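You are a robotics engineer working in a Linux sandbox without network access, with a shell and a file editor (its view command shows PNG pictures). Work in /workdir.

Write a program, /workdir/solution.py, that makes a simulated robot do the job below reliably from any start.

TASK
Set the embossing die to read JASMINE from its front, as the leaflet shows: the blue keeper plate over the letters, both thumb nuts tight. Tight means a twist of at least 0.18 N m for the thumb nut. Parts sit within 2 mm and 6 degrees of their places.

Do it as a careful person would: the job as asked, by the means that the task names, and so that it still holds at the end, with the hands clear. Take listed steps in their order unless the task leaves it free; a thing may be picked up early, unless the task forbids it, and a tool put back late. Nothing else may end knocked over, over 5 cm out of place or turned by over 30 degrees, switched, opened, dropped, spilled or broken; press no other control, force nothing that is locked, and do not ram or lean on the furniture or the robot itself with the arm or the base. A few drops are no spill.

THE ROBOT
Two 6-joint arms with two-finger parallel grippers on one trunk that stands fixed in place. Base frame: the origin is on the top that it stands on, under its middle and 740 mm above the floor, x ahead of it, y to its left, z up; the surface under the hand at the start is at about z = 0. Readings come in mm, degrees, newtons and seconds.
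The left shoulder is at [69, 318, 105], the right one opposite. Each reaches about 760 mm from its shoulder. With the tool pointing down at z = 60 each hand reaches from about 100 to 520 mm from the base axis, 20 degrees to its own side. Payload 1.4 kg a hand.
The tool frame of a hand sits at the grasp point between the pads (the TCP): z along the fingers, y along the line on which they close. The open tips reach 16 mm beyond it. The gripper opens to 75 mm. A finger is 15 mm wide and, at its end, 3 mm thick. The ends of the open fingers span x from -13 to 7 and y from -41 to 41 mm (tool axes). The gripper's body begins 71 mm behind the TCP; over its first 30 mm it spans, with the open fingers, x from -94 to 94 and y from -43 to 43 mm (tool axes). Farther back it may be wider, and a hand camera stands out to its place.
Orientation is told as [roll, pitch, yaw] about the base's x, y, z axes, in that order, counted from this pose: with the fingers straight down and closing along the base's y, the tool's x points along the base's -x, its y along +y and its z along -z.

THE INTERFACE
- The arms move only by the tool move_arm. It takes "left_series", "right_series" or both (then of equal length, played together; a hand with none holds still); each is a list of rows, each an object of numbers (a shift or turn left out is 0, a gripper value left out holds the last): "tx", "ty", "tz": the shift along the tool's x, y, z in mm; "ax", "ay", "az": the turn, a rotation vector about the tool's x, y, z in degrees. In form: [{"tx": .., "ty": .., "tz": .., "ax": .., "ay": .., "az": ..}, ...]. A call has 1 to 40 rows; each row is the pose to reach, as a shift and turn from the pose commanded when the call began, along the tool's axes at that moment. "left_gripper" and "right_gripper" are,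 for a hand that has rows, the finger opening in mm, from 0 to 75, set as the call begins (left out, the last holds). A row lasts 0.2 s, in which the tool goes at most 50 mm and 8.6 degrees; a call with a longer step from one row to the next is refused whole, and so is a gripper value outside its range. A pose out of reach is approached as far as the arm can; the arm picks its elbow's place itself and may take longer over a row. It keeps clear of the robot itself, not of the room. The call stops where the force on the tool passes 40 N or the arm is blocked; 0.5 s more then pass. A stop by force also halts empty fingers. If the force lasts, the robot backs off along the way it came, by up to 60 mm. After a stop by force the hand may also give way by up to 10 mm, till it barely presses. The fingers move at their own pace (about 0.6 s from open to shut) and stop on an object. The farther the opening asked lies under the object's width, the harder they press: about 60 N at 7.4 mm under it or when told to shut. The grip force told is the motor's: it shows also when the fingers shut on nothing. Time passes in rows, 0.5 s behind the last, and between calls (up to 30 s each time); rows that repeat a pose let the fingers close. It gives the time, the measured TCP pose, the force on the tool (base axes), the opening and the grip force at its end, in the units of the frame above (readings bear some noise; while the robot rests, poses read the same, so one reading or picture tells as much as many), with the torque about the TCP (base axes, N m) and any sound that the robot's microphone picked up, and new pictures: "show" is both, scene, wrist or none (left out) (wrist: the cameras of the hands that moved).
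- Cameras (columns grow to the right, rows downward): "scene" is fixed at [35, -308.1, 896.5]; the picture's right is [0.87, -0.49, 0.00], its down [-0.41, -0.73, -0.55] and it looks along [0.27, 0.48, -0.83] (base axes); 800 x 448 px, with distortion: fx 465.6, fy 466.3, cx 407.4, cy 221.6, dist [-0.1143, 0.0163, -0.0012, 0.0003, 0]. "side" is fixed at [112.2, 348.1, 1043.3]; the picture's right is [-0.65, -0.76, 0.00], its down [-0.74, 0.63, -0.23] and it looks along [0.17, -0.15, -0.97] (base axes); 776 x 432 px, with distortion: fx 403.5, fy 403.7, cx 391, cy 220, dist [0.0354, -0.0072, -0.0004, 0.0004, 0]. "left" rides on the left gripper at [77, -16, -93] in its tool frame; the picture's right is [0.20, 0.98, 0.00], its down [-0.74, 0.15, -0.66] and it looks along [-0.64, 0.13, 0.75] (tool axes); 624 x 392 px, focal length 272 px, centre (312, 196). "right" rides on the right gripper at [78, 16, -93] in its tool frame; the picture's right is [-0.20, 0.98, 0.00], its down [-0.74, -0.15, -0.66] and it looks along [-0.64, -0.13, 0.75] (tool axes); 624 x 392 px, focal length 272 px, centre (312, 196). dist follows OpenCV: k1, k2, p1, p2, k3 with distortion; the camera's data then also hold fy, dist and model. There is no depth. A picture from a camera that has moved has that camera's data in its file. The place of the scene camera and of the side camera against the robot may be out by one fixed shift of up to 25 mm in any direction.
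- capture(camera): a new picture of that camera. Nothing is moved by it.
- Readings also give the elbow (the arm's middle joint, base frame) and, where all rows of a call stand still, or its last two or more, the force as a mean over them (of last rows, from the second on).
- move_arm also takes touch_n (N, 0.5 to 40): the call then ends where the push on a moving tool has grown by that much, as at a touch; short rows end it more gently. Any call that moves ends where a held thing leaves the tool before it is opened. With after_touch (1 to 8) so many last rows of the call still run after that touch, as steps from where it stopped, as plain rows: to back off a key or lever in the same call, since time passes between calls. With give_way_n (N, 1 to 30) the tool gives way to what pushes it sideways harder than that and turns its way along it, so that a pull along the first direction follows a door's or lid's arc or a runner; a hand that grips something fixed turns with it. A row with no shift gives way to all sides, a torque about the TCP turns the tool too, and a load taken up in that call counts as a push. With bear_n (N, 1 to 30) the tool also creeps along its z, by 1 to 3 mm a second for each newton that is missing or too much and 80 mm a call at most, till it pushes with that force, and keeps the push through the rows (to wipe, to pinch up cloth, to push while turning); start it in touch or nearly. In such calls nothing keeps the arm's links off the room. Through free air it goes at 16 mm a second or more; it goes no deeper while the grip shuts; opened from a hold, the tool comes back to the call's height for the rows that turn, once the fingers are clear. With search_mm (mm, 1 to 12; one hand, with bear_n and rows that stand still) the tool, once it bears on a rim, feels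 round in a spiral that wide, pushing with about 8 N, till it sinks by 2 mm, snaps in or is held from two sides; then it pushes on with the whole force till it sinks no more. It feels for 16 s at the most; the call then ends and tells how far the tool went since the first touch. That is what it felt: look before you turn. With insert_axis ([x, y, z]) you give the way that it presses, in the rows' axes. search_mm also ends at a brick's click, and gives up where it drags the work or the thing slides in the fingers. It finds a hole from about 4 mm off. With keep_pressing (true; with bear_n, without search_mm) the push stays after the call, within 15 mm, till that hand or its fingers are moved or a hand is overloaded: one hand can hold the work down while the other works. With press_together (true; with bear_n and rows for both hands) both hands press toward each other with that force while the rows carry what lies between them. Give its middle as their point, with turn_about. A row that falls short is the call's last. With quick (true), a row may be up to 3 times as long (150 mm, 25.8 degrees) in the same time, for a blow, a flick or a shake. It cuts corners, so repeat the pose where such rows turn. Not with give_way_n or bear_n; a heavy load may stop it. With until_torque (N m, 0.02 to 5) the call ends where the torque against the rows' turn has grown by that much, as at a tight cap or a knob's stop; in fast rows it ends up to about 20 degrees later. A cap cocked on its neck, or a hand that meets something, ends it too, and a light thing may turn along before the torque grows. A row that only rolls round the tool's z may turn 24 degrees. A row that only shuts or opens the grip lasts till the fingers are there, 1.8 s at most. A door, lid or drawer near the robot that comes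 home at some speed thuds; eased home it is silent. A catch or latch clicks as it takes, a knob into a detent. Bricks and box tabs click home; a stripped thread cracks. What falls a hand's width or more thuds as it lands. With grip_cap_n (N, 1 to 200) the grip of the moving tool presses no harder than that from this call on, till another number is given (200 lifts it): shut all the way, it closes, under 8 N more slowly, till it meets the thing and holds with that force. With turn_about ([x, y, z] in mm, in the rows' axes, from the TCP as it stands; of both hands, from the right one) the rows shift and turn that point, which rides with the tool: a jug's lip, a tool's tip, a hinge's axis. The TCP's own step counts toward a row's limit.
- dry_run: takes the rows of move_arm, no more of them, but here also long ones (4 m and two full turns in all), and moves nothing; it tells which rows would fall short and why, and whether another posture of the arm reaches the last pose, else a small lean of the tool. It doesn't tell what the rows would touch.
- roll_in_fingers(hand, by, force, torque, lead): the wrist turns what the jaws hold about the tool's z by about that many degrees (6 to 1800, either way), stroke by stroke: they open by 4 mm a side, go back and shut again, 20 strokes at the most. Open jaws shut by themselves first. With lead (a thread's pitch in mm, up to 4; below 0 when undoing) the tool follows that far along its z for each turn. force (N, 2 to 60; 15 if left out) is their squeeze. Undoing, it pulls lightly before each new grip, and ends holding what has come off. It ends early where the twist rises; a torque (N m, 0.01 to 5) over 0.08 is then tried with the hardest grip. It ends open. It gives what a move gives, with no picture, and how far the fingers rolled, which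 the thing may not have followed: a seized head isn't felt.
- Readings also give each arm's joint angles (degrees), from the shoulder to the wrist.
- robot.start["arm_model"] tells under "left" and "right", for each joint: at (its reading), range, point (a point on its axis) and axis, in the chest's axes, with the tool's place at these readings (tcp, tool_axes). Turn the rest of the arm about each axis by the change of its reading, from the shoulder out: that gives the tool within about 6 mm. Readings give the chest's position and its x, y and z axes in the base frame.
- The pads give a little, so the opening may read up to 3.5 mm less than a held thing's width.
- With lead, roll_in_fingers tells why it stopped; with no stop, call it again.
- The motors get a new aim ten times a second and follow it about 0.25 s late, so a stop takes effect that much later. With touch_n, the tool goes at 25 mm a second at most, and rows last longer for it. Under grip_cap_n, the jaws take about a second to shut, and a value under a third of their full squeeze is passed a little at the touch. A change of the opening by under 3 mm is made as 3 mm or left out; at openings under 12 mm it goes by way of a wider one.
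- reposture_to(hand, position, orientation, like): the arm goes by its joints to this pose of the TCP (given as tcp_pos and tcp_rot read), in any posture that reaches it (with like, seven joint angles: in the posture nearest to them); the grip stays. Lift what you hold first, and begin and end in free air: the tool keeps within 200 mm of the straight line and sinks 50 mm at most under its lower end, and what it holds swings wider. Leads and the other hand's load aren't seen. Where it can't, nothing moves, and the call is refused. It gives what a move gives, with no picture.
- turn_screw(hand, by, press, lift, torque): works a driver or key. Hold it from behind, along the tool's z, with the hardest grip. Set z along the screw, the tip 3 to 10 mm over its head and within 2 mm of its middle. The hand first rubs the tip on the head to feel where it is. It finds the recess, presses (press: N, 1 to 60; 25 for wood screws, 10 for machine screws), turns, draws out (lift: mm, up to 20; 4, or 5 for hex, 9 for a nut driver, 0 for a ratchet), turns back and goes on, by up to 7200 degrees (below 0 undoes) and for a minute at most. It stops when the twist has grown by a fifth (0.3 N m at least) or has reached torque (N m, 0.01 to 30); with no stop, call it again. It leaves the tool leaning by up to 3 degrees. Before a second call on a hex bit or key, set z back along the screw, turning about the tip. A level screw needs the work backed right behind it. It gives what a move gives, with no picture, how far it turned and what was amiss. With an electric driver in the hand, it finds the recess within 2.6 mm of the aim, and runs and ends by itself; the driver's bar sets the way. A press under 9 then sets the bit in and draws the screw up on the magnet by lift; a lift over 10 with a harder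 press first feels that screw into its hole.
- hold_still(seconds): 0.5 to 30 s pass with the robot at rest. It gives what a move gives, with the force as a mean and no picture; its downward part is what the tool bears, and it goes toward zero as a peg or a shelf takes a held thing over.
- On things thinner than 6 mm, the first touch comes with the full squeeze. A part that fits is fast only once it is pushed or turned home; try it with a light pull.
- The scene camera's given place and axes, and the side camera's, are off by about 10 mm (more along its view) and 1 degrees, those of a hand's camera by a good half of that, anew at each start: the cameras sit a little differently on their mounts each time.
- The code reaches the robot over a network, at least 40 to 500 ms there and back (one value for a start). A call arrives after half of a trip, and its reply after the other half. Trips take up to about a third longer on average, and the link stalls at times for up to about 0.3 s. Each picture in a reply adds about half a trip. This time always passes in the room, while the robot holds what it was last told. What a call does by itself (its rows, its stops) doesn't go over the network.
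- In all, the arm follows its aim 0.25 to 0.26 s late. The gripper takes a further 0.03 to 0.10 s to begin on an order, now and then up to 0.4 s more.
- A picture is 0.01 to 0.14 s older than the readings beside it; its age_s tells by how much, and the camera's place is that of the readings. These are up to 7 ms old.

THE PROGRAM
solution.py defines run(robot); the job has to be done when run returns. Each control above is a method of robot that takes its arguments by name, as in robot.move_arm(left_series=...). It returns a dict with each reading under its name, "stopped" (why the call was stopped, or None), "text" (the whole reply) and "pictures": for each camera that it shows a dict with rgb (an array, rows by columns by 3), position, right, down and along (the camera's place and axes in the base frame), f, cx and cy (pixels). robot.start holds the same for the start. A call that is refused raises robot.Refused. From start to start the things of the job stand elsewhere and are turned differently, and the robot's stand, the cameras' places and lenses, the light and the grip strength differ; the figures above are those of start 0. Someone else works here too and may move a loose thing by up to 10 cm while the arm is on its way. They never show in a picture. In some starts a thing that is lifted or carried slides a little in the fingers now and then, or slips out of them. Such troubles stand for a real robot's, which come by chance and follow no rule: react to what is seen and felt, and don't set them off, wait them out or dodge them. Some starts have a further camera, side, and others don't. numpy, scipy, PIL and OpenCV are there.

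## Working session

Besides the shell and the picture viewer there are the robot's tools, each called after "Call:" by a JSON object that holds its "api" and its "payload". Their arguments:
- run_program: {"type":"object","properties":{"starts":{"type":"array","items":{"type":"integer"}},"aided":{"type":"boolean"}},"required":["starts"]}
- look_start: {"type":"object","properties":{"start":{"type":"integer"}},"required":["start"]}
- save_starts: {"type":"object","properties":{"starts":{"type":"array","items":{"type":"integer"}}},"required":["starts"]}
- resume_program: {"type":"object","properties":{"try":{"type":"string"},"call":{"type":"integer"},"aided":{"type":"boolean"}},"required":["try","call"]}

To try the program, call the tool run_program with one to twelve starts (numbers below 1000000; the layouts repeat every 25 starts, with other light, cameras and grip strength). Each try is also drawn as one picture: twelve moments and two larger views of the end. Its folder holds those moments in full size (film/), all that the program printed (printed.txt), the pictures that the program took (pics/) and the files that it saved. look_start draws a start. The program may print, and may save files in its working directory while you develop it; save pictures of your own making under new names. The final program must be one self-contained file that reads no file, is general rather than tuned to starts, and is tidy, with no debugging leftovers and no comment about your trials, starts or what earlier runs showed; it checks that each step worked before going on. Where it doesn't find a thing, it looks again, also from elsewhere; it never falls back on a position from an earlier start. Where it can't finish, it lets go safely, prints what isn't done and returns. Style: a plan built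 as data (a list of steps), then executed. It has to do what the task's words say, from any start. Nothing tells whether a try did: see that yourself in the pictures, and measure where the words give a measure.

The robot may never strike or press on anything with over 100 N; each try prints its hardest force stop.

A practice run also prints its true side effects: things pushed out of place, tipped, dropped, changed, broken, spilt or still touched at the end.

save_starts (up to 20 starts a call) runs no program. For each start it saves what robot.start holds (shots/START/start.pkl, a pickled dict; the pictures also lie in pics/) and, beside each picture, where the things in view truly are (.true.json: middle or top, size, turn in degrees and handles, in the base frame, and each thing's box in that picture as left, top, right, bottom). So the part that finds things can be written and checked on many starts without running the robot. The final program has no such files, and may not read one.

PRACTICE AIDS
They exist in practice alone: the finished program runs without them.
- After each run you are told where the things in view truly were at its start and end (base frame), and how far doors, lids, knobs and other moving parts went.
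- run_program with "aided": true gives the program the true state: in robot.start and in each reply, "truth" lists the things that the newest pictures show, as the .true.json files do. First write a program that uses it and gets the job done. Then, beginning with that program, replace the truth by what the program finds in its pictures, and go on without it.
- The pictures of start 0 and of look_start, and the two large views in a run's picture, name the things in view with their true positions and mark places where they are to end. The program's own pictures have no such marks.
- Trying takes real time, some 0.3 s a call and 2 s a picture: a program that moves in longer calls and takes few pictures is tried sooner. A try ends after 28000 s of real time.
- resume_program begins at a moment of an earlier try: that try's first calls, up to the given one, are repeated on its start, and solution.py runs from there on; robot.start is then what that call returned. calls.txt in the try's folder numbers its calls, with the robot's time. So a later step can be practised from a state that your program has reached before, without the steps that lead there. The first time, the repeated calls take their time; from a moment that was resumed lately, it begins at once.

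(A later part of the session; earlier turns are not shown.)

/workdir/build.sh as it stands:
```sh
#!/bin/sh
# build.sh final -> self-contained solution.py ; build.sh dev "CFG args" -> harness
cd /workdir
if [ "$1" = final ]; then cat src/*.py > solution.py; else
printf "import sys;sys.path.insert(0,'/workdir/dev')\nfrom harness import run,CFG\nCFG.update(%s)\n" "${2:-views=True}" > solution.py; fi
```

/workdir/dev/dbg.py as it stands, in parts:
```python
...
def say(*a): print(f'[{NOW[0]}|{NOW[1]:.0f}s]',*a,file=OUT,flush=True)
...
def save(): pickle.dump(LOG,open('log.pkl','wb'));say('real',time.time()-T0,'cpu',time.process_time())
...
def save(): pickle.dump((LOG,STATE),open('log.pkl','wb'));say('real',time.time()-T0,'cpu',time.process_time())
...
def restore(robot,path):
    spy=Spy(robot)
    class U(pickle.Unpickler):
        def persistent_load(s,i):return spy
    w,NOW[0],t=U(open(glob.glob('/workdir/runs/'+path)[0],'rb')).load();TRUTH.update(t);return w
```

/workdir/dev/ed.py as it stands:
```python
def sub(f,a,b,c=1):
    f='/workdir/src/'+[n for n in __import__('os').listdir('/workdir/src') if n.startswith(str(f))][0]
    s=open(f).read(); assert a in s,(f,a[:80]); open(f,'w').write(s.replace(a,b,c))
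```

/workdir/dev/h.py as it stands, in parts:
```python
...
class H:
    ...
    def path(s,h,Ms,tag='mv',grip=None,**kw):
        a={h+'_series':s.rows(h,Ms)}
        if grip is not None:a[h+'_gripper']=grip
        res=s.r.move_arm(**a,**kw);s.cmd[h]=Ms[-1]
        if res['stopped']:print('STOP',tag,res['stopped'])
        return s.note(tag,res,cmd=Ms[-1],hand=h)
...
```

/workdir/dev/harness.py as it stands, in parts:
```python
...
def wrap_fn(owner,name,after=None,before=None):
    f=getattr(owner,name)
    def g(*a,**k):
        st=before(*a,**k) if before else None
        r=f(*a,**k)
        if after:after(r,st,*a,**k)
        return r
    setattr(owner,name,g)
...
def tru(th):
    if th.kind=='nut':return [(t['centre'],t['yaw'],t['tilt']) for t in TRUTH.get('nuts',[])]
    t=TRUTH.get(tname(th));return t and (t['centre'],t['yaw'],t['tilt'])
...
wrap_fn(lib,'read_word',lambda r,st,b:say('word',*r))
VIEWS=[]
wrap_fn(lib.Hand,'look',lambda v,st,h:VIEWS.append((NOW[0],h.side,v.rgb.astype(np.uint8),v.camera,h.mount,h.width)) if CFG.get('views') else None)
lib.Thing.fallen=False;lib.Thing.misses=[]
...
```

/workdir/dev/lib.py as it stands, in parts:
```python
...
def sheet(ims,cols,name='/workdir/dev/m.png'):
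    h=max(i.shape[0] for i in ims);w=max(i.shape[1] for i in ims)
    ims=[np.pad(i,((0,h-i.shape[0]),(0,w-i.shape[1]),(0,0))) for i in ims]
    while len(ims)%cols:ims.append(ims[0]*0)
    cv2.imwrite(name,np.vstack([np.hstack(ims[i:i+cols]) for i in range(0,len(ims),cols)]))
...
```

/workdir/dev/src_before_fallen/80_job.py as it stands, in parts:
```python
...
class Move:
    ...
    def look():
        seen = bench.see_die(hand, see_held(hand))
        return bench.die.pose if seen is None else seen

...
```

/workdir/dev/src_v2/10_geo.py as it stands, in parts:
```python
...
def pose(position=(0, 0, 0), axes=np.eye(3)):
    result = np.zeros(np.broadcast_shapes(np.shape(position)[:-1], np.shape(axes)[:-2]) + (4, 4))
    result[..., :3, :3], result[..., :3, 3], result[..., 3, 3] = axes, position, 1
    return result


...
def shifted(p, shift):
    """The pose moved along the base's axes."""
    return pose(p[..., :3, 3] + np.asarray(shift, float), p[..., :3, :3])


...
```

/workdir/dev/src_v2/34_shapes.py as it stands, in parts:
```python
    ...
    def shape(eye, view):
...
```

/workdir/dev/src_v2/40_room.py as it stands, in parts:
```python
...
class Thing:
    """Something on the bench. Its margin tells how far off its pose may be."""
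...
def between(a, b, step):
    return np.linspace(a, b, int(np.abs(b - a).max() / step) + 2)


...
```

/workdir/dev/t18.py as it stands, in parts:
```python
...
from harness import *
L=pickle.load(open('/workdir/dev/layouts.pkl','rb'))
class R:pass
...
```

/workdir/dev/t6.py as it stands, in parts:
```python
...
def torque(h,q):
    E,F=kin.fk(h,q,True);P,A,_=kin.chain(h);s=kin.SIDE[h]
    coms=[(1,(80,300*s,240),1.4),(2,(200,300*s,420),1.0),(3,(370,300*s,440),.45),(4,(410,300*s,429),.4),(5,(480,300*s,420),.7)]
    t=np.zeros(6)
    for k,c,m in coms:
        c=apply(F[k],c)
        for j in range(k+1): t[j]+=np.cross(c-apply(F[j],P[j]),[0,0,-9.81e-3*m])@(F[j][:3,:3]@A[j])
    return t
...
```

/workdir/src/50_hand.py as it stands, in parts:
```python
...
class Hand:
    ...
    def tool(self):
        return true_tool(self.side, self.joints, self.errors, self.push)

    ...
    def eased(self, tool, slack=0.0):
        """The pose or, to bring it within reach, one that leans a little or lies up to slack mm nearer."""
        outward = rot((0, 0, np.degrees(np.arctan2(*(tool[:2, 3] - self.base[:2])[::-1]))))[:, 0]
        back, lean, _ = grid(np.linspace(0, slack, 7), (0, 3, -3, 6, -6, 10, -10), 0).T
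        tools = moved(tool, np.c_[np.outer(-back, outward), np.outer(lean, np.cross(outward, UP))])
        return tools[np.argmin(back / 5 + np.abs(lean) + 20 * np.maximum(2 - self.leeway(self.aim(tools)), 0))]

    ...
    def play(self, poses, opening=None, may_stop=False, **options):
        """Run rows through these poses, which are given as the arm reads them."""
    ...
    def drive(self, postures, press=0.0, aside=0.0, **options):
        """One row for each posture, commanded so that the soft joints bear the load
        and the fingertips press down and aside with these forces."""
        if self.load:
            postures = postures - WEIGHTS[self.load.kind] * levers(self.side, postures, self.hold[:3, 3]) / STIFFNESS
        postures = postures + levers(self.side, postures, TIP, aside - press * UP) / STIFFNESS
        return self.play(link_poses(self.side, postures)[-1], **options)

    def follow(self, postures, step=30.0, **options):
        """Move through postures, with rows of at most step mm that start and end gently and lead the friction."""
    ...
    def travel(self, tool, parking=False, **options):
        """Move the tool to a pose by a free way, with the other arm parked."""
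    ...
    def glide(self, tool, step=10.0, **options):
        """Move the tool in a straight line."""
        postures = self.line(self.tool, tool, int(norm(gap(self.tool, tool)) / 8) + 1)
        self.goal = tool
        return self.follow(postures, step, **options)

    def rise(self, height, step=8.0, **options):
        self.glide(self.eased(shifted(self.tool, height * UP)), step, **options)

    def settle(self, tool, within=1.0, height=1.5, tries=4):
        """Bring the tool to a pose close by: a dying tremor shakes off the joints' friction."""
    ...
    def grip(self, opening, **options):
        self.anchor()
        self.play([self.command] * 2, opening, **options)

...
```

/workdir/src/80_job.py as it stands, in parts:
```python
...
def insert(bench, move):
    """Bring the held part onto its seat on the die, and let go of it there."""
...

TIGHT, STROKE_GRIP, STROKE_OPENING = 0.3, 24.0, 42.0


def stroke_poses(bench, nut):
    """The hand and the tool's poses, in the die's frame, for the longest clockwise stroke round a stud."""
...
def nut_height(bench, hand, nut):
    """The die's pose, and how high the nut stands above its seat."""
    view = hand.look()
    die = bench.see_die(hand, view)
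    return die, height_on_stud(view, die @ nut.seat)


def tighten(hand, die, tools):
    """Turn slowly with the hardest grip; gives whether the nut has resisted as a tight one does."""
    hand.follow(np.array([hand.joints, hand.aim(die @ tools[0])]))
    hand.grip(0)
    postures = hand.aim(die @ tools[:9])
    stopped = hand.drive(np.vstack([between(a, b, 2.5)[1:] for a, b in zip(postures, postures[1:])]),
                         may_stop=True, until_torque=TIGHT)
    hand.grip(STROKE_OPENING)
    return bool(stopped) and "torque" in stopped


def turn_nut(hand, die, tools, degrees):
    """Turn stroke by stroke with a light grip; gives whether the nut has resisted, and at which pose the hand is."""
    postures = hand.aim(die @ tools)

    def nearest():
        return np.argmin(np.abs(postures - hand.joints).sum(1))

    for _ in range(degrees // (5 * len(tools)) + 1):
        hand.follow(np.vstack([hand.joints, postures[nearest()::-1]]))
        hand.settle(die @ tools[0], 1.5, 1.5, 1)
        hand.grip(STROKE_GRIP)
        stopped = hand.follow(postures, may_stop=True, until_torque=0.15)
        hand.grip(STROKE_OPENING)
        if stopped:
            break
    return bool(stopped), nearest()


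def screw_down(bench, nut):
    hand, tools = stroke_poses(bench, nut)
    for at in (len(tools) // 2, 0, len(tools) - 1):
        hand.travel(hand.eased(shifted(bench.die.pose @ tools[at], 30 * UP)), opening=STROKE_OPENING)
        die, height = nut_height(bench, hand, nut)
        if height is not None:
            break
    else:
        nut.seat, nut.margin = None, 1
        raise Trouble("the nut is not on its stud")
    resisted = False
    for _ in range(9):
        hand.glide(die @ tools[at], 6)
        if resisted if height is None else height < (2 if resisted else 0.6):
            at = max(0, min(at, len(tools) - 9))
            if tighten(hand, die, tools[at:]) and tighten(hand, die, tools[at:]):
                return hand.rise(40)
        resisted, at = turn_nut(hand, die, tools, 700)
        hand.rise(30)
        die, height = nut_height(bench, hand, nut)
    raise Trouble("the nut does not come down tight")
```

```bash
cd /workdir && cat > /tmp/e3.py <<'E'
import sys,re;sys.path.insert(0,'/workdir/dev')
from ed import sub
s=open('/workdir/src/80_job.py').read()
old=s[s.index('def tighten('):s.index('def turn_nut(')]
sub('80',old,'''def twists(hand, postures, stud):
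    """Creep from posture to posture; yields the torque that is read about the stud at each."""
    for a, b in zip(postures, postures[1:]):
        hand.drive(np.vstack([between(a, b, 1.3)[1:], b]))
        yield hand.torque[2] + np.cross(hand.tool[:3, 3] - stud, hand.force)[2] / 1000


def tighten(hand, postures, stud):
    """Turn a nut with the hardest grip; gives the twist that it has borne.
    The joints' friction is measured first, by the same turn with open fingers."""
    steps = np.arange(len(postures) - 1)
    hand.follow(np.array([hand.joints, postures[0]]))
    friction = np.polyval(np.polyfit(steps, list(twists(hand, postures, stud)), 1), steps)
    hand.follow(postures[::-1])
    hand.grip(0)
    borne = 0.0
    for idle, twist in zip(np.maximum(friction, 0.08), twists(hand, postures, stud)):
        borne = max(borne, twist - idle)
        if borne > FIRM:
            break
    hand.grip(STROKE_OPENING)
    return borne


''')
sub('80','''TIGHT, STROKE_GRIP, STROKE_OPENING = 0.3, 24.0, 42.0
''','''FIRM, TIGHT = 0.33, 0.26  # N m: the twist aimed for, and the least that will do if the fingers slip before
STROKE_GRIP, STROKE_OPENING = 24.0, 42.0
''')
sub('80','''            if tighten(hand, die, tools[at:]) and tighten(hand, die, tools[at:]):
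                return hand.rise(40)
''','''            twist = tighten(hand, hand.aim(die @ tools[at:at + 9]), (die @ nut.seat)[:3, 3])
            if twist > TIGHT:
                print(f"the nut bears a twist of {twist:.2f} N m")
                return hand.rise(40)
''')
E
python3 /tmp/e3.py; awk 'length>120' src/*.py; sed -n '/^def screw_down/,$p' src/80_job.py
python3 - <<'E'
p='/workdir/dev/harness.py';s=open(p).read()
s=s.replace("VIEWS=[]\n","""_tw=lib.twists
def tw(h,P,stud):
    o=[]
    try:
        for x in _tw(h,P,stud):o.append(round(float(x),2));yield x
    finally:say('twists',h.width,o)
lib.twists=tw
def _tg(r,st,h,P,stud):
    h.look();say('tighten',round(r,2),'yaws',st,[t[1] for t in tru(Thing('nut',None))])
def _tg0(h,P,stud):h.look();return [t[1] for t in tru(Thing('nut',None))]
wrap_fn(lib,'tighten',_tg,_tg0)
VIEWS=[]
""",1);open(p,'w').write(s)
E
grep -n "fasten nut" runs/058_start133/out.txt; grep -n "nut height" runs/058_start133/out.txt | cut -c1-60 | tail -4; awk '$2>1960 && $2<1975' runs/058_start133/calls.txt
```

```text
def screw_down(bench, nut):
    hand, tools = stroke_poses(bench, nut)
    for at in (len(tools) // 2, 0, len(tools) - 1):
        hand.travel(hand.eased(shifted(bench.die.pose @ tools[at], 30 * UP)), opening=STROKE_OPENING)
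        die, height = nut_height(bench, hand, nut)
        if height is not None:
            break
    else:
        nut.seat, nut.margin = None, 1
        raise Trouble("the nut is not on its stud")
    resisted = False
    for _ in range(9):
        hand.glide(die @ tools[at], 6)
        if resisted if height is None else height < (2 if resisted else 0.6):
            at = max(0, min(at, len(tools) - 9))
            twist = tighten(hand, hand.aim(die @ tools[at:at + 9]), (die @ nut.seat)[:3, 3])
            if twist > TIGHT:
                print(f"the nut bears a twist of {twist:.2f} N m")
                return hand.rise(40)
        resisted, at = turn_nut(hand, die, tools, 700)
        hand.rise(30)
        die, height = nut_height(bench, hand, nut)
    raise Trouble("the nut does not come down tight")


187:[301|890s] ===== fasten nut 1
254:[422|1299s] done: fasten nut 1
255:[422|1299s] ===== fasten nut 2
344:[606|1995s] done: fasten nut 2
291:[489|1547s] nut height 5.198544767444247 0.25 0.67 0.68 
311:[537|1749s] nut height 2.6500886058923285 0.16 0.63 0.63
330:[581|1931s] nut height None 0.33 0.33 0.16 0.28 0.25 [([
337:[594|1971s] nut height 0.1801575121597665 0.77 0.75 0.10
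590 1964.0 s move_arm
591 1965.1 s reposture_to
592 1966.5 s move_arm
593 1970.3 s move_arm
594 1971.4 s move_arm
```

```bash
cd /workdir && cat > solution.py <<'E'
import sys;sys.path.insert(0,'/workdir/dev')
from harness import *
def run(robot):
    try:
        b,_=restore(robot,'058_start133/ck_clear*')
        for nut in sorted(b.all('nut'),key=lambda n:-n.seat[0,3]):
            for rep in range(2):
                lib.screw_down(b,nut)
            h,tools=lib.stroke_poses(b,nut)
            for at in (0,len(tools)-9):
                h.travel(h.eased(shifted(b.die.pose@tools[at+8],30*UP)),opening=42)
                die,_=lib.nut_height(b,h,nut);h.glide(die@tools[at+8],6);h.settle(die@tools[at+8])
                P=h.aim(die@tools[at:at+9]);h.grip(0)
                h.drive(np.vstack([between(a,c,2.5)[1:] for a,c in zip(P[8::-1],P[7::-1])])[:40]);h.grip(42)
                say('at',at,len(tools));lib.tighten(h,P,(die@nut.seat)[:3,3]);h.rise(40)
    finally:save()
E
```

```text
(no output)
```

Call:
{"api": "resume_program", "payload": {"try": "058_start133", "call": 606, "aided": true}}

```text
start 133: the program ran to its end; ended at 2481 s after 217 calls; force stops 0; side effects: none; picture: runs/061_start133/film.png
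truly, at the start (base frame, mm): letter j block middle [334.0, 61.0, 19.0], turned 14.0 degrees; letter a block middle [288.0, 50.0, 19.0], turned 14.0 degrees; letter s block middle [321.0, 116.0, 19.0], turned 14.0 degrees; letter m block middle [181.0, 81.0, 19.0], turned 14.0 degrees; letter i block middle [274.0, 104.0, 19.0], turned 14.0 degrees; letter n block middle [148.0, 15.0, 19.0], turned 14.0 degrees; letter e block middle [194.0, 27.0, 19.0], turned 14.0 degrees; keeper plate middle [752.0, 102.0, 18.0], turned -25.0 degrees; thumb nut middle [768.0, -14.0, 9.0], turned -86.0 degrees; thumb nut middle [732.0, -84.0, 9.0], turned -15.0 degrees; leaflet middle [552.0, 311.0, 133.0], turned -5.0 degrees; letter l block middle [227.0, 93.0, 19.0], turned 14.0 degrees; letter tray middle [234.0, 65.0, 7.0], turned 14.0 degrees; letter o block middle [241.0, 38.0, 19.0], turned 14.0 degrees; letter t block middle [134.0, 70.0, 19.0], turned 14.0 degrees; plate rest middle [752.0, 102.0, 7.0], turned -25.0 degrees
truly, at the end (base frame, mm): letter j block middle [460.0, -40.0, 29.0], turned 0.0 degrees; letter a block middle [480.0, -40.0, 29.0], turned 0.0 degrees; letter s block middle [500.0, -40.0, 29.0], turned 0.0 degrees; letter m block middle [520.0, -40.0, 29.0], turned 0.0 degrees; letter i block middle [540.0, -40.0, 29.0], turned 0.0 degrees; letter n block middle [560.0, -40.0, 29.0], turned 0.0 degrees; letter e block middle [580.0, -40.0, 29.0], turned 0.0 degrees; keeper plate middle [520.0, -40.0, 28.0], turned 0.0 degrees; thumb nut middle [414.0, -40.0, 41.0], turned 163.0 degrees; thumb nut middle [626.0, -40.0, 41.0], turned -21.0 degrees; letter o block middle [241.0, 38.0, 19.0], turned 14.0 degrees; letter tray middle [234.0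, 66.0, 7.0], turned 14.0 degrees; letter l block middle [227.0, 93.0, 19.0], turned 14.0 degrees; letter t block middle [134.0, 70.0, 19.0], turned 14.0 degrees; leaflet middle [552.0, 311.0, 133.0], turned -5.0 degrees; plate rest middle [751.0, 102.0, 7.0], turned -26.0 degrees
the nut bears a twist of 0.36 N m
the nut bears a twist of 0.36 N m
the nut bears a twist of 0.38 N m
the nut bears a twist of 0.39 N m
```

```bash
cd /workdir && grep -E "twists|tighten|\] at |strokes" runs/061_start133/out.txt | cut -c1-160
```

```text
[606|0s] strokes right 85 45
[620|2024s] twists 41.6 [0.08, 0.06, 0.05, 0.05, 0.08, 0.09, 0.08, 0.11]
[623|2030s] twists 27.6 [0.44]
[625|2033s] tighten 0.36 yaws [168.0, -23.0] [168.0, -25.0]
[626|2037s] strokes right 85 45
[640|2066s] twists 41.6 [0.06, 0.04, 0.02, 0.01, 0.04, 0.02, 0.09, 0.07]
[644|2075s] twists 27.6 [0.37, 0.44]
[646|2078s] tighten 0.36 yaws [168.0, -25.0] [168.0, -28.0]
[647|2082s] strokes right 85 45
[656|2107s] at 0 17
[667|2128s] twists 42.0 [0.07, 0.06, 0.08, 0.1, 0.09, 0.07, 0.09, 0.08]
[677|2150s] twists 27.6 [0.1, 0.1, -0.05, 0.05, 0.11, 0.2, 0.19, 0.24]
[679|2152s] tighten 0.15 yaws [168.0, 10.0] [168.0, -21.0]
[691|2196s] at 8 17
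[701|2214s] twists 42.0 [0.06, 0.03, 0.05, 0.02, 0.08, 0.03, 0.07, 0.06]
[711|2234s] twists 27.8 [0.06, 0.11, 0.02, 0.11, 0.15, 0.16, 0.3, 0.25]
[713|2236s] tighten 0.22 yaws [168.0, 17.0] [168.0, -21.0]
[714|2241s] strokes right 235 0
[727|2272s] twists 41.8 [0.04, 0.07, 0.04, 0.01, 0.02, 0.02, 0.03, 0.04]
[733|2285s] twists 27.5 [0.21, 0.28, 0.41, 0.46]
[735|2288s] tighten 0.38 yaws [168.0, -21.0] [159.0, -21.0]
[736|2292s] strokes right 235 0
[750|2324s] twists 42.5 [0.05, 0.03, -0.01, 0.03, 0.02, 0.04, 0.02, 0.07]
[756|2337s] twists 27.4 [0.38, 0.36, 0.26, 0.47]
[758|2340s] tighten 0.39 yaws [159.0, -21.0] [158.0, -21.0]
[759|2344s] strokes right 235 0
[770|2377s] at 0 47
[780|2394s] twists 42.5 [0.01, 0.03, -0.0, 0.05, -0.02, 0.03, 0.06, 0.03]
[790|2412s] twists 27.5 [-0.01, 0.09, 0.01, 0.03, 0.12, 0.16, 0.25, 0.43]
[792|2415s] tighten 0.35 yaws [-162.0, -21.0] [163.0, -21.0]
[800|2441s] at 38 47
[810|2458s] twists 42.1 [0.04, 0.05, 0.04, 0.05, 0.03, 0.03, 0.0, 0.05]
[820|2476s] twists 28.0 [0.06, 0.08, 0.1, 0.05, 0.09, 0.19, 0.26, 0.32]
[822|2479s] tighten 0.24 yaws [-159.0, -21.0] [163.0, -21.0]
```

```bash
cd /workdir && cat > /tmp/e4.py <<'E'
import sys,re;sys.path.insert(0,'/workdir/dev')
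from ed import sub
sub('80','''    """Creep from posture to posture; yields the torque that is read about the stud at each."""
    for a, b in zip(postures, postures[1:]):
        hand.drive(np.vstack([between(a, b, 1.3)[1:], b]))
        yield hand.torque[2] + np.cross(hand.tool[:3, 3] - stud, hand.force)[2] / 1000
''','''    """Creep from posture to posture; yields the torque that is read about the stud at each, at rest."""
    def read():
        hand.play([hand.command] * 2)
        return hand.torque[2] + np.cross(hand.tool[:3, 3] - stud, hand.force)[2] / 1000

    for a, b in zip(postures, postures[1:]):
        hand.drive(between(a, b, 1.3)[1:])
        yield (read() + read()) / 2
''')
sub('80','FIRM, TIGHT = 0.33, 0.26','FIRM, TIGHT = 0.34, 0.26')
E
python3 /tmp/e4.py; cat > solution.py <<'E'
import sys;sys.path.insert(0,'/workdir/dev')
from harness import *
def run(robot):
    try:
        b,_=restore(robot,'058_start133/ck_clear*')
        for nut in sorted(b.all('nut'),key=lambda n:-n.seat[0,3]):
            lib.screw_down(b,nut)
            h,tools=lib.stroke_poses(b,nut)
            for at in (0,len(tools)//2-4,len(tools)-9):
                h.travel(h.eased(shifted(b.die.pose@tools[at+8],30*UP)),opening=42)
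                die,_=lib.nut_height(b,h,nut);h.glide(die@tools[at+5],6);h.settle(die@tools[at+5])
                P=h.aim(die@tools[at:at+9]);h.grip(0)
                h.drive(np.vstack([between(a,c,2.5)[1:] for a,c in zip(P[5::-1],P[4::-1])])[:40]);h.grip(42)
                say('at',at,len(tools));lib.tighten(h,P,(die@nut.seat)[:3,3]);h.rise(40)
    finally:save()
E
```

```text
(no output)
```

Call:
{"api": "resume_program", "payload": {"try": "058_start133", "call": 606, "aided": true}}

```text
start 133: the program ran to its end; ended at 2779 s after 455 calls; force stops 0; side effects: none; picture: runs/062_start133/film.png
truly, at the start (base frame, mm): letter j block middle [334.0, 61.0, 19.0], turned 14.0 degrees; letter a block middle [288.0, 50.0, 19.0], turned 14.0 degrees; letter s block middle [321.0, 116.0, 19.0], turned 14.0 degrees; letter m block middle [181.0, 81.0, 19.0], turned 14.0 degrees; letter i block middle [274.0, 104.0, 19.0], turned 14.0 degrees; letter n block middle [148.0, 15.0, 19.0], turned 14.0 degrees; letter e block middle [194.0, 27.0, 19.0], turned 14.0 degrees; keeper plate middle [752.0, 102.0, 18.0], turned -25.0 degrees; thumb nut middle [768.0, -14.0, 9.0], turned -86.0 degrees; thumb nut middle [732.0, -84.0, 9.0], turned -15.0 degrees; leaflet middle [552.0, 311.0, 133.0], turned -5.0 degrees; letter l block middle [227.0, 93.0, 19.0], turned 14.0 degrees; letter tray middle [234.0, 65.0, 7.0], turned 14.0 degrees; letter o block middle [241.0, 38.0, 19.0], turned 14.0 degrees; letter t block middle [134.0, 70.0, 19.0], turned 14.0 degrees; plate rest middle [752.0, 102.0, 7.0], turned -25.0 degrees
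truly, at the end (base frame, mm): letter j block middle [460.0, -40.0, 29.0], turned 0.0 degrees; letter a block middle [480.0, -40.0, 29.0], turned 0.0 degrees; letter s block middle [500.0, -40.0, 29.0], turned 0.0 degrees; letter m block middle [520.0, -40.0, 29.0], turned 0.0 degrees; letter i block middle [540.0, -40.0, 29.0], turned 0.0 degrees; letter n block middle [560.0, -40.0, 29.0], turned 0.0 degrees; letter e block middle [580.0, -40.0, 29.0], turned 0.0 degrees; keeper plate middle [520.0, -40.0, 28.0], turned 0.0 degrees; thumb nut middle [414.0, -40.0, 41.0], turned 155.0 degrees; thumb nut middle [626.0, -40.0, 41.0], turned -34.0 degrees; letter o block middle [241.0, 38.0, 19.0], turned 14.0 degrees; letter tray middle [234.0, 66.0, 7.0], turned 14.0 degrees; letter l block middle [227.0, 93.0, 19.0], turned 14.0 degrees; letter t block middle [134.0, 70.0, 19.0], turned 14.0 degrees; leaflet middle [552.0, 311.0, 133.0], turned -5.0 degrees; plate rest middle [751.0, 102.0, 7.0], turned -26.0 degrees
the nut bears a twist of 0.40 N m
the nut bears a twist of 0.35 N m
```

```bash
cd /workdir && grep -E "twists|tighten|\] at |strokes" runs/062_start133/out.txt | cut -c1-160
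```

```text
[606|0s] strokes right 85 45
[636|2042s] twists 41.6 [0.06, 0.04, 0.08, 0.05, 0.05, 0.07, 0.09, 0.05]
[647|2059s] twists 27.5 [0.36, 0.42, 0.48]
[649|2062s] tighten 0.4 yaws [168.0, -23.0] [168.0, -32.0]
[650|2066s] strokes right 85 45
[661|2104s] at 0 17
[687|2143s] twists 42.2 [0.1, 0.08, 0.07, 0.07, 0.08, 0.09, 0.07, 0.05]
[704|2170s] twists 27.2 [0.17, 0.21, 0.28, 0.35, 0.46]
[706|2172s] tighten 0.38 yaws [168.0, -12.0] [169.0, -31.0]
[714|2194s] at 4 17
[740|2231s] twists 41.8 [0.07, 0.07, 0.08, 0.06, 0.06, 0.06, 0.05, 0.05]
[763|2266s] twists 27.4 [0.03, 0.16, 0.24, 0.22, 0.31, 0.37, 0.47]
[765|2268s] tighten 0.39 yaws [169.0, -7.0] [169.0, -31.0]
[776|2306s] at 8 17
[802|2343s] twists 42.5 [0.04, 0.05, 0.03, 0.04, 0.05, 0.07, 0.07, 0.06]
[816|2363s] twists 27.6 [0.24, 0.39, 0.41, 0.5]
[818|2366s] tighten 0.42 yaws [169.0, -19.0] [169.0, -34.0]
[819|2370s] strokes right 235 0
[849|2422s] twists 41.6 [0.03, 0.03, 0.04, 0.02, -0.02, 0.0, 0.03, 0.05]
[863|2444s] twists 27.5 [0.2, 0.27, 0.33, 0.43]
[865|2447s] tighten 0.35 yaws [169.0, -34.0] [159.0, -34.0]
[866|2451s] strokes right 235 0
[877|2482s] at 0 47
[903|2517s] twists 42.1 [0.03, 0.03, -0.0, 0.03, -0.01, 0.03, 0.02, 0.03]
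[929|2553s] twists 27.5 [0.05, 0.15, 0.19, 0.25, 0.31, 0.37, 0.28, 0.15]
[931|2556s] tighten 0.29 yaws [-178.0, -34.0] [159.0, -34.0]
[943|2600s] at 19 47
[969|2637s] twists 42.1 [0.01, 0.01, 0.03, 0.04, 0.02, 0.04, 0.04, -0.0]
[995|2676s] twists 27.4 [0.06, 0.06, 0.17, 0.24, 0.34, 0.19, 0.3, 0.44]
[997|2678s] tighten 0.36 yaws [-177.0, -34.0] [159.0, -34.0]
[1006|2703s] at 38 47
[1032|2738s] twists 41.8 [0.06, 0.02, 0.03, 0.03, 0.04, 0.02, 0.04, 0.02]
[1058|2775s] twists 27.4 [0.06, 0.09, 0.18, 0.2, 0.27, 0.33, 0.34, 0.46]
[1060|2777s] tighten 0.38 yaws [-178.0, -34.0] [155.0, -34.0]
```

```bash
cd /workdir; awk 'length>120' src/*.py; cp -r src dev/src_v3; ./build.sh final; python3 -m py_compile solution.py && echo ok; python3 -m pyflakes solution.py 2>&1 | head
```

```text
ok
python3.13: No module named pyflakes
```

Call:
{"api": "run_program", "payload": {"starts": [111,112,113,158,129,120]}}

```text
start 111: the program ran to its end; ended at 1425 s after 596 calls; force stops 0; side effects: none; picture: runs/063_start111/film.png
truly, at the start (base frame, mm): letter j block middle [458.0, 424.0, 19.0], turned -157.0 degrees; letter a block middle [502.0, 443.0, 19.0], turned -157.0 degrees; letter s block middle [480.0, 373.0, 19.0], turned -157.0 degrees; letter m block middle [613.0, 429.0, 19.0], turned -157.0 degrees; letter i block middle [524.0, 391.0, 19.0], turned -157.0 degrees; letter n block middle [635.0, 499.0, 19.0], turned -157.0 degrees; letter e block middle [591.0, 480.0, 19.0], turned -157.0 degrees; keeper plate middle [183.0, -55.0, 18.0], turned -157.0 degrees; thumb nut middle [120.0, 78.0, 9.0], turned -160.0 degrees; thumb nut middle [105.0, 152.0, 9.0], turned -148.0 degrees; leaflet middle [560.0, -24.0, 133.0], turned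 -139.0 degrees; plate rest middle [183.0, -55.0, 7.0], turned -157.0 degrees; letter o block middle [547.0, 462.0, 19.0], turned -157.0 degrees; letter tray middle [558.0, 436.0, 7.0], turned -157.0 degrees; letter l block middle [568.0, 410.0, 19.0], turned -157.0 degrees
truly, at the end (base frame, mm): letter j block middle [353.0, 269.0, 29.0], turned -135.0 degrees; letter a block middle [339.0, 255.0, 29.0], turned -135.0 degrees; letter s block middle [325.0, 240.0, 29.0], turned -135.0 degrees; letter m block middle [311.0, 226.0, 29.0], turned -135.0 degrees; letter i block middle [297.0, 212.0, 29.0], turned -135.0 degrees; letter n block middle [283.0, 198.0, 29.0], turned -135.0 degrees; letter e block middle [268.0, 184.0, 29.0], turned -136.0 degrees; keeper plate middle [312.0, 226.0, 28.0], turned -135.0 degrees; thumb nut middle [386.0, 301.0, 41.0], turned -48.0 degrees; thumb nut middle [236.0, 151.0, 41.0], turned -47.0 degrees; letter o block middle [547.0, 462.0, 19.0], turned -157.0 degrees; letter tray middle [558.0, 436.0, 7.0], turned -157.0 degrees; letter l block middle [568.0, 410.0, 19.0], turned -157.0 degrees
done: find the die and its front
done: find the letters, the plate and the nuts
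done: fetch the far parts
done: set the letter E
done: set the letter N
done: set the letter I
done: set the letter M
done: set the letter S
done: set the letter A
done: set the letter J
done: check the word
trouble with 'lay the keeper plate': the left arm was stopped: stopped in row 4 (left hand): the held thing left the tool; the commanded pose is now the measured one
trouble with 'lay the keeper plate': the plate is out of reach
done: lay the keeper plate
the nut bears a twist of 0.36 N m
done: fasten nut 1
the nut bears a twist of 0.46 N m
done: fasten nut 2
done: clear the hands

start 112: the program ran to its end; ended at 1900 s after 645 calls; force stops 0; side effects: none; picture: runs/063_start112/film.png
truly, at the start (base frame, mm): letter j block middle [383.0, 89.0, 19.0], turned 19.0 degrees; letter a block middle [338.0, 74.0, 19.0], turned 19.0 degrees; letter s block middle [365.0, 142.0, 19.0], turned 19.0 degrees; letter m block middle [229.0, 95.0, 19.0], turned 19.0 degrees; letter i block middle [320.0, 127.0, 19.0], turned 19.0 degrees; letter n block middle [202.0, 27.0, 19.0], turned 19.0 degrees; letter e block middle [247.0, 42.0, 19.0], turned 19.0 degrees; keeper plate middle [796.0, 121.0, 18.0], turned 23.0 degrees; thumb nut middle [744.0, -122.0, 9.0], turned -59.0 degrees; thumb nut middle [709.0, 9.0, 9.0], turned -159.0 degrees; letter l block middle [274.0, 111.0, 19.0], turned 19.0 degrees; leaflet middle [559.0, 314.0, 133.0], turned 2.0 degrees; letter tray middle [284.0, 84.0, 7.0], turned 19.0 degrees; letter o block middle [293.0, 58.0, 19.0], turned 19.0 degrees; letter t block middle [184.0, 80.0, 19.0], turned 19.0 degrees; plate rest middle [796.0, 121.0, 7.0], turned 23.0 degrees
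truly, at the end (base frame, mm): letter j block middle [460.0, -40.0, 29.0], turned 1.0 degrees; letter a block middle [480.0, -40.0, 29.0], turned 1.0 degrees; letter s block middle [500.0, -40.0, 29.0], turned 1.0 degrees; letter m block middle [520.0, -40.0, 29.0], turned 1.0 degrees; letter i block middle [540.0, -40.0, 29.0], turned 1.0 degrees; letter n block middle [560.0, -40.0, 29.0], turned 1.0 degrees; letter e block middle [580.0, -40.0, 29.0], turned 1.0 degrees; keeper plate middle [520.0, -40.0, 28.0], turned 0.0 degrees; thumb nut middle [626.0, -40.0, 41.0], turned -31.0 degrees; thumb nut middle [414.0, -40.0, 41.0], turned 168.0 degrees; leaflet middle [559.0, 314.0, 133.0], turned 2.0 degrees; letter l block middle [274.0, 111.0, 19.0], turned 19.0 degrees
done: find the die and its front
done: find the letters, the plate and the nuts
done: fetch the far parts
done: set the letter E
done: set the letter N
done: set the letter I
done: set the letter M
done: set the letter S
done: set the letter A
done: set the letter J
done: check the word
done: lay the keeper plate
the nut bears a twist of 0.38 N m
done: fasten nut 1
the nut bears a twist of 0.38 N m
done: fasten nut 2
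done: clear the hands

start 113: the program ran to its end; ended at 1325 s after 549 calls; force stops 0; side effects: none; picture: runs/063_start113/film.png
truly, at the start (base frame, mm): letter j block middle [300.0, 491.0, 19.0], turned -105.0 degrees; letter a block middle [312.0, 537.0, 19.0], turned -105.0 degrees; letter s block middle [354.0, 476.0, 19.0], turned -105.0 degrees; letter m block middle [391.0, 615.0, 19.0], turned -105.0 degrees; letter i block middle [366.0, 522.0, 19.0], turned -105.0 degrees; letter n block middle [350.0, 676.0, 19.0], turned -105.0 degrees; letter e block middle [337.0, 629.0, 19.0], turned -105.0 degrees; keeper plate middle [442.0, 2.0, 18.0], turned -76.0 degrees; thumb nut middle [349.0, -14.0, 9.0], turned -102.0 degrees; thumb nut middle [297.0, -109.0, 9.0], turned -68.0 degrees; letter o block middle [325.0, 583.0, 19.0], turned -105.0 degrees; letter tray middle [352.0, 576.0, 7.0], turned -105.0 degrees; letter l block middle [379.0, 568.0, 19.0], turned -105.0 degrees; letter t block middle [404.0, 661.0, 19.0], turned -105.0 degrees; plate rest middle [442.0, 2.0, 7.0], turned -76.0 degrees
truly, at the end (base frame, mm): letter j block middle [310.0, 290.0, 29.0], turned -91.0 degrees; letter a block middle [310.0, 270.0, 29.0], turned -89.0 degrees; letter s block middle [310.0, 250.0, 29.0], turned -90.0 degrees; letter m block middle [310.0, 230.0, 29.0], turned -90.0 degrees; letter i block middle [310.0, 210.0, 29.0], turned -91.0 degrees; letter n block middle [310.0, 190.0, 29.0], turned -90.0 degrees; letter e block middle [310.0, 170.0, 29.0], turned -90.0 degrees; keeper plate middle [310.0, 230.0, 28.0], turned -90.0 degrees; thumb nut middle [310.0, 336.0, 41.0], turned -88.0 degrees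; thumb nut middle [310.0, 124.0, 41.0], turned -68.0 degrees; letter o block middle [325.0, 583.0, 19.0], turned -105.0 degrees; letter tray middle [352.0, 576.0, 7.0], turned -105.0 degrees; letter l block middle [379.0, 568.0, 19.0], turned -105.0 degrees; letter t block middle [404.0, 661.0, 19.0], turned -105.0 degrees; inner lid middle [270.0, -800.0, 8.0], turned -90.0 degrees
done: find the die and its front
done: find the letters, the plate and the nuts
done: fetch the far parts
done: set the letter E
done: set the letter N
done: set the letter I
done: set the letter M
done: set the letter S
done: set the letter A
done: set the letter J
done: check the word
done: lay the keeper plate
the nut bears a twist of 0.39 N m
done: fasten nut 1
the nut bears a twist of 0.35 N m
done: fasten nut 2
done: clear the hands

start 158: the program ran to its end; ended at 2072 s after 714 calls; force stops 0; side effects: none; picture: runs/063_start158/film.png
truly, at the start (base frame, mm): letter j block middle [334.0, 61.0, 19.0], turned 14.0 degrees; letter a block middle [288.0, 50.0, 19.0], turned 14.0 degrees; letter s block middle [321.0, 116.0, 19.0], turned 14.0 degrees; letter m block middle [181.0, 81.0, 19.0], turned 14.0 degrees; letter i block middle [274.0, 104.0, 19.0], turned 14.0 degrees; letter n block middle [148.0, 15.0, 19.0], turned 14.0 degrees; letter e block middle [194.0, 27.0, 19.0], turned 14.0 degrees; keeper plate middle [752.0, 102.0, 18.0], turned -25.0 degrees; thumb nut middle [768.0, -14.0, 9.0], turned -86.0 degrees; thumb nut middle [732.0, -84.0, 9.0], turned -15.0 degrees; leaflet middle [552.0, 311.0, 133.0], turned -5.0 degrees; letter l block middle [227.0, 93.0, 19.0], turned 14.0 degrees; letter tray middle [234.0, 65.0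, 7.0], turned 14.0 degrees; letter o block middle [241.0, 38.0, 19.0], turned 14.0 degrees; letter t block middle [134.0, 70.0, 19.0], turned 14.0 degrees; plate rest middle [752.0, 102.0, 7.0], turned -25.0 degrees
truly, at the end (base frame, mm): letter j block middle [460.0, -40.0, 29.0], turned 0.0 degrees; letter a block middle [480.0, -40.0, 29.0], turned 0.0 degrees; letter s block middle [500.0, -40.0, 29.0], turned 1.0 degrees; letter m block middle [520.0, -40.0, 29.0], turned 0.0 degrees; letter i block middle [540.0, -40.0, 29.0], turned 0.0 degrees; letter n block middle [560.0, -40.0, 29.0], turned 0.0 degrees; letter e block middle [580.0, -40.0, 29.0], turned 1.0 degrees; keeper plate middle [521.0, -40.0, 28.0], turned 0.0 degrees; thumb nut middle [626.0, -40.0, 41.0], turned -39.0 degrees; thumb nut middle [414.0, -40.0, 41.0], turned -145.0 degrees
done: find the die and its front
done: find the letters, the plate and the nuts
done: fetch the far parts
done: set the letter J
done: set the letter A
done: set the letter S
done: set the letter M
done: set the letter I
done: set the letter N
done: set the letter E
done: check the word
done: lay the keeper plate
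the nut bears a twist of 0.42 N m
done: fasten nut 1
the nut bears a twist of 0.37 N m
done: fasten nut 2
done: clear the hands

start 129: the program ran to its end; ended at 1527 s after 611 calls; force stops 0; side effects: none; picture: runs/063_start129/film.png
truly, at the start (base frame, mm): letter j block middle [497.0, 380.0, 19.0], turned -159.0 degrees; letter a block middle [542.0, 397.0, 19.0], turned -159.0 degrees; letter s block middle [517.0, 327.0, 19.0], turned -159.0 degrees; letter m block middle [651.0, 379.0, 19.0], turned -159.0 degrees; letter i block middle [562.0, 345.0, 19.0], turned -159.0 degrees; letter n block middle [676.0, 448.0, 19.0], turned -159.0 degrees; letter e block middle [631.0, 431.0, 19.0], turned -159.0 degrees; keeper plate middle [291.0, -15.0, 18.0], turned -149.0 degrees; thumb nut middle [111.0, 95.0, 9.0], turned -152.0 degrees; thumb nut middle [127.0, -46.0, 9.0], turned -120.0 degrees; leaflet middle [497.0, -101.0, 133.0], turned -130.0 degrees; plate rest middle [291.0, -15.0, 7.0], turned -149.0 degrees
truly, at the end (base frame, mm): letter j block middle [389.0, 233.0, 29.0], turned -135.0 degrees; letter a block middle [374.0, 219.0, 29.0], turned -135.0 degrees; letter s block middle [361.0, 205.0, 29.0], turned -136.0 degrees; letter m block middle [346.0, 191.0, 29.0], turned -135.0 degrees; letter i block middle [332.0, 177.0, 29.0], turned -135.0 degrees; letter n block middle [318.0, 163.0, 29.0], turned -135.0 degrees; letter e block middle [304.0, 148.0, 29.0], turned -135.0 degrees; keeper plate middle [346.0, 191.0, 28.0], turned -135.0 degrees; thumb nut middle [421.0, 266.0, 41.0], turned -36.0 degrees; thumb nut middle [272.0, 116.0, 41.0], turned 59.0 degrees; letter o block middle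 [586.0, 414.0, 19.0], turned -159.0 degrees; inner lid middle [-410.0, -509.0, 8.0], turned -135.0 degrees; letter tray middle [596.0, 388.0, 7.0], turned -159.0 degrees; letter l block middle [606.0, 362.0, 19.0], turned -159.0 degrees
done: find the die and its front
done: find the letters, the plate and the nuts
done: fetch the far parts
done: set the letter E
done: set the letter N
done: set the letter I
done: set the letter M
done: set the letter S
done: set the letter A
done: set the letter J
done: check the word
done: lay the keeper plate
the nut bears a twist of 0.36 N m
done: fasten nut 1
the nut bears a twist of 0.37 N m
done: fasten nut 2
done: clear the hands

start 120: the program ran to its end; ended at 2251 s after 704 calls; force stops 0; side effects: none; picture: runs/063_start120/film.png
truly, at the start (base frame, mm): letter j block middle [353.0, 31.0, 19.0], turned 22.0 degrees; letter a block middle [309.0, 13.0, 19.0], turned 22.0 degrees; letter s block middle [332.0, 83.0, 19.0], turned 22.0 degrees; letter m block middle [199.0, 29.0, 19.0], turned 22.0 degrees; letter i block middle [288.0, 65.0, 19.0], turned 22.0 degrees; letter n block middle [176.0, -41.0, 19.0], turned 22.0 degrees; letter e block middle [220.0, -23.0, 19.0], turned 22.0 degrees; keeper plate middle [683.0, 72.0, 18.0], turned -13.0 degrees; thumb nut middle [696.0, -128.0, 9.0], turned -137.0 degrees; thumb nut middle [707.0, -43.0, 9.0], turned 12.0 degrees; leaflet middle [560.0, 261.0, 133.0], turned -4.0 degrees; letter o block middle [264.0, -5.0, 19.0], turned 22.0 degrees; letter l block middle [243.0, 47.0, 19.0], turned 22.0 degrees; letter tray middle [254.0, 21.0, 7.0], turned 22.0 degrees; letter t block middle [154.0, 10.0, 19.0], turned 22.0 degrees
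truly, at the end (base frame, mm): letter j block middle [460.0, -40.0, 29.0], turned 1.0 degrees; letter a block middle [480.0, -40.0, 29.0], turned 0.0 degrees; letter s block middle [500.0, -40.0, 29.0], turned 1.0 degrees; letter m block middle [520.0, -40.0, 29.0], turned 1.0 degrees; letter i block middle [540.0, -40.0, 29.0], turned 1.0 degrees; letter n block middle [560.0, -40.0, 29.0], turned 1.0 degrees; letter e block middle [580.0, -40.0, 29.0], turned 1.0 degrees; keeper plate middle [520.0, -40.0, 28.0], turned 0.0 degrees; thumb nut middle [626.0, -40.0, 41.0], turned -139.0 degrees; thumb nut middle [414.0, -40.0, 41.0], turned 20.0 degrees; leaflet middle [560.0, 261.0, 133.0], turned -4.0 degrees
done: find the die and its front
done: find the letters, the plate and the nuts
done: fetch the far parts
done: set the letter E
done: set the letter N
done: set the letter I
done: set the letter M
done: set the letter S
done: set the letter A
done: set the letter J
done: check the word
done: lay the keeper plate
the nut bears a twist of 0.41 N m
done: fasten nut 1
the nut bears a twist of 0.35 N m
done: fasten nut 2
done: clear the hands
```

```bash
cd /workdir; grep -n "PLATE_HOLE" src/34*.py | head -2; rm -f dev/m.png; python3 - <<'E'
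import sys,glob,cv2
sys.path.insert(0,'dev')
from lib import sheet
ims=[]
for s in (111,112,113,158,129,120):
    f=sorted(glob.glob(f'runs/063_start{s}/film/*'))
    for p in (f[0],f[-1]):
        im=cv2.imread(p);im=cv2.resize(im,(480,int(480*im.shape[0]/im.shape[1])),interpolation=cv2.INTER_AREA);cv2.putText(im,f'{s} '+p.split('/')[-1][:-4],(4,14),0,.5,(0,255,255),1);ims.append(im)
sheet(ims,4)
E
```

```text
117:PLATE_HALF, PLATE_TOP, WINDOW_HALF, PLATE_HOLE = (123.6, 23.4), 7.9, (69.6, 10.3), 4.3
135:    return np.vstack([samples] + [circle(x, PLATE_HOLE, PLATE_TOP, 1, ANY, 16) for x in STUDS])
```

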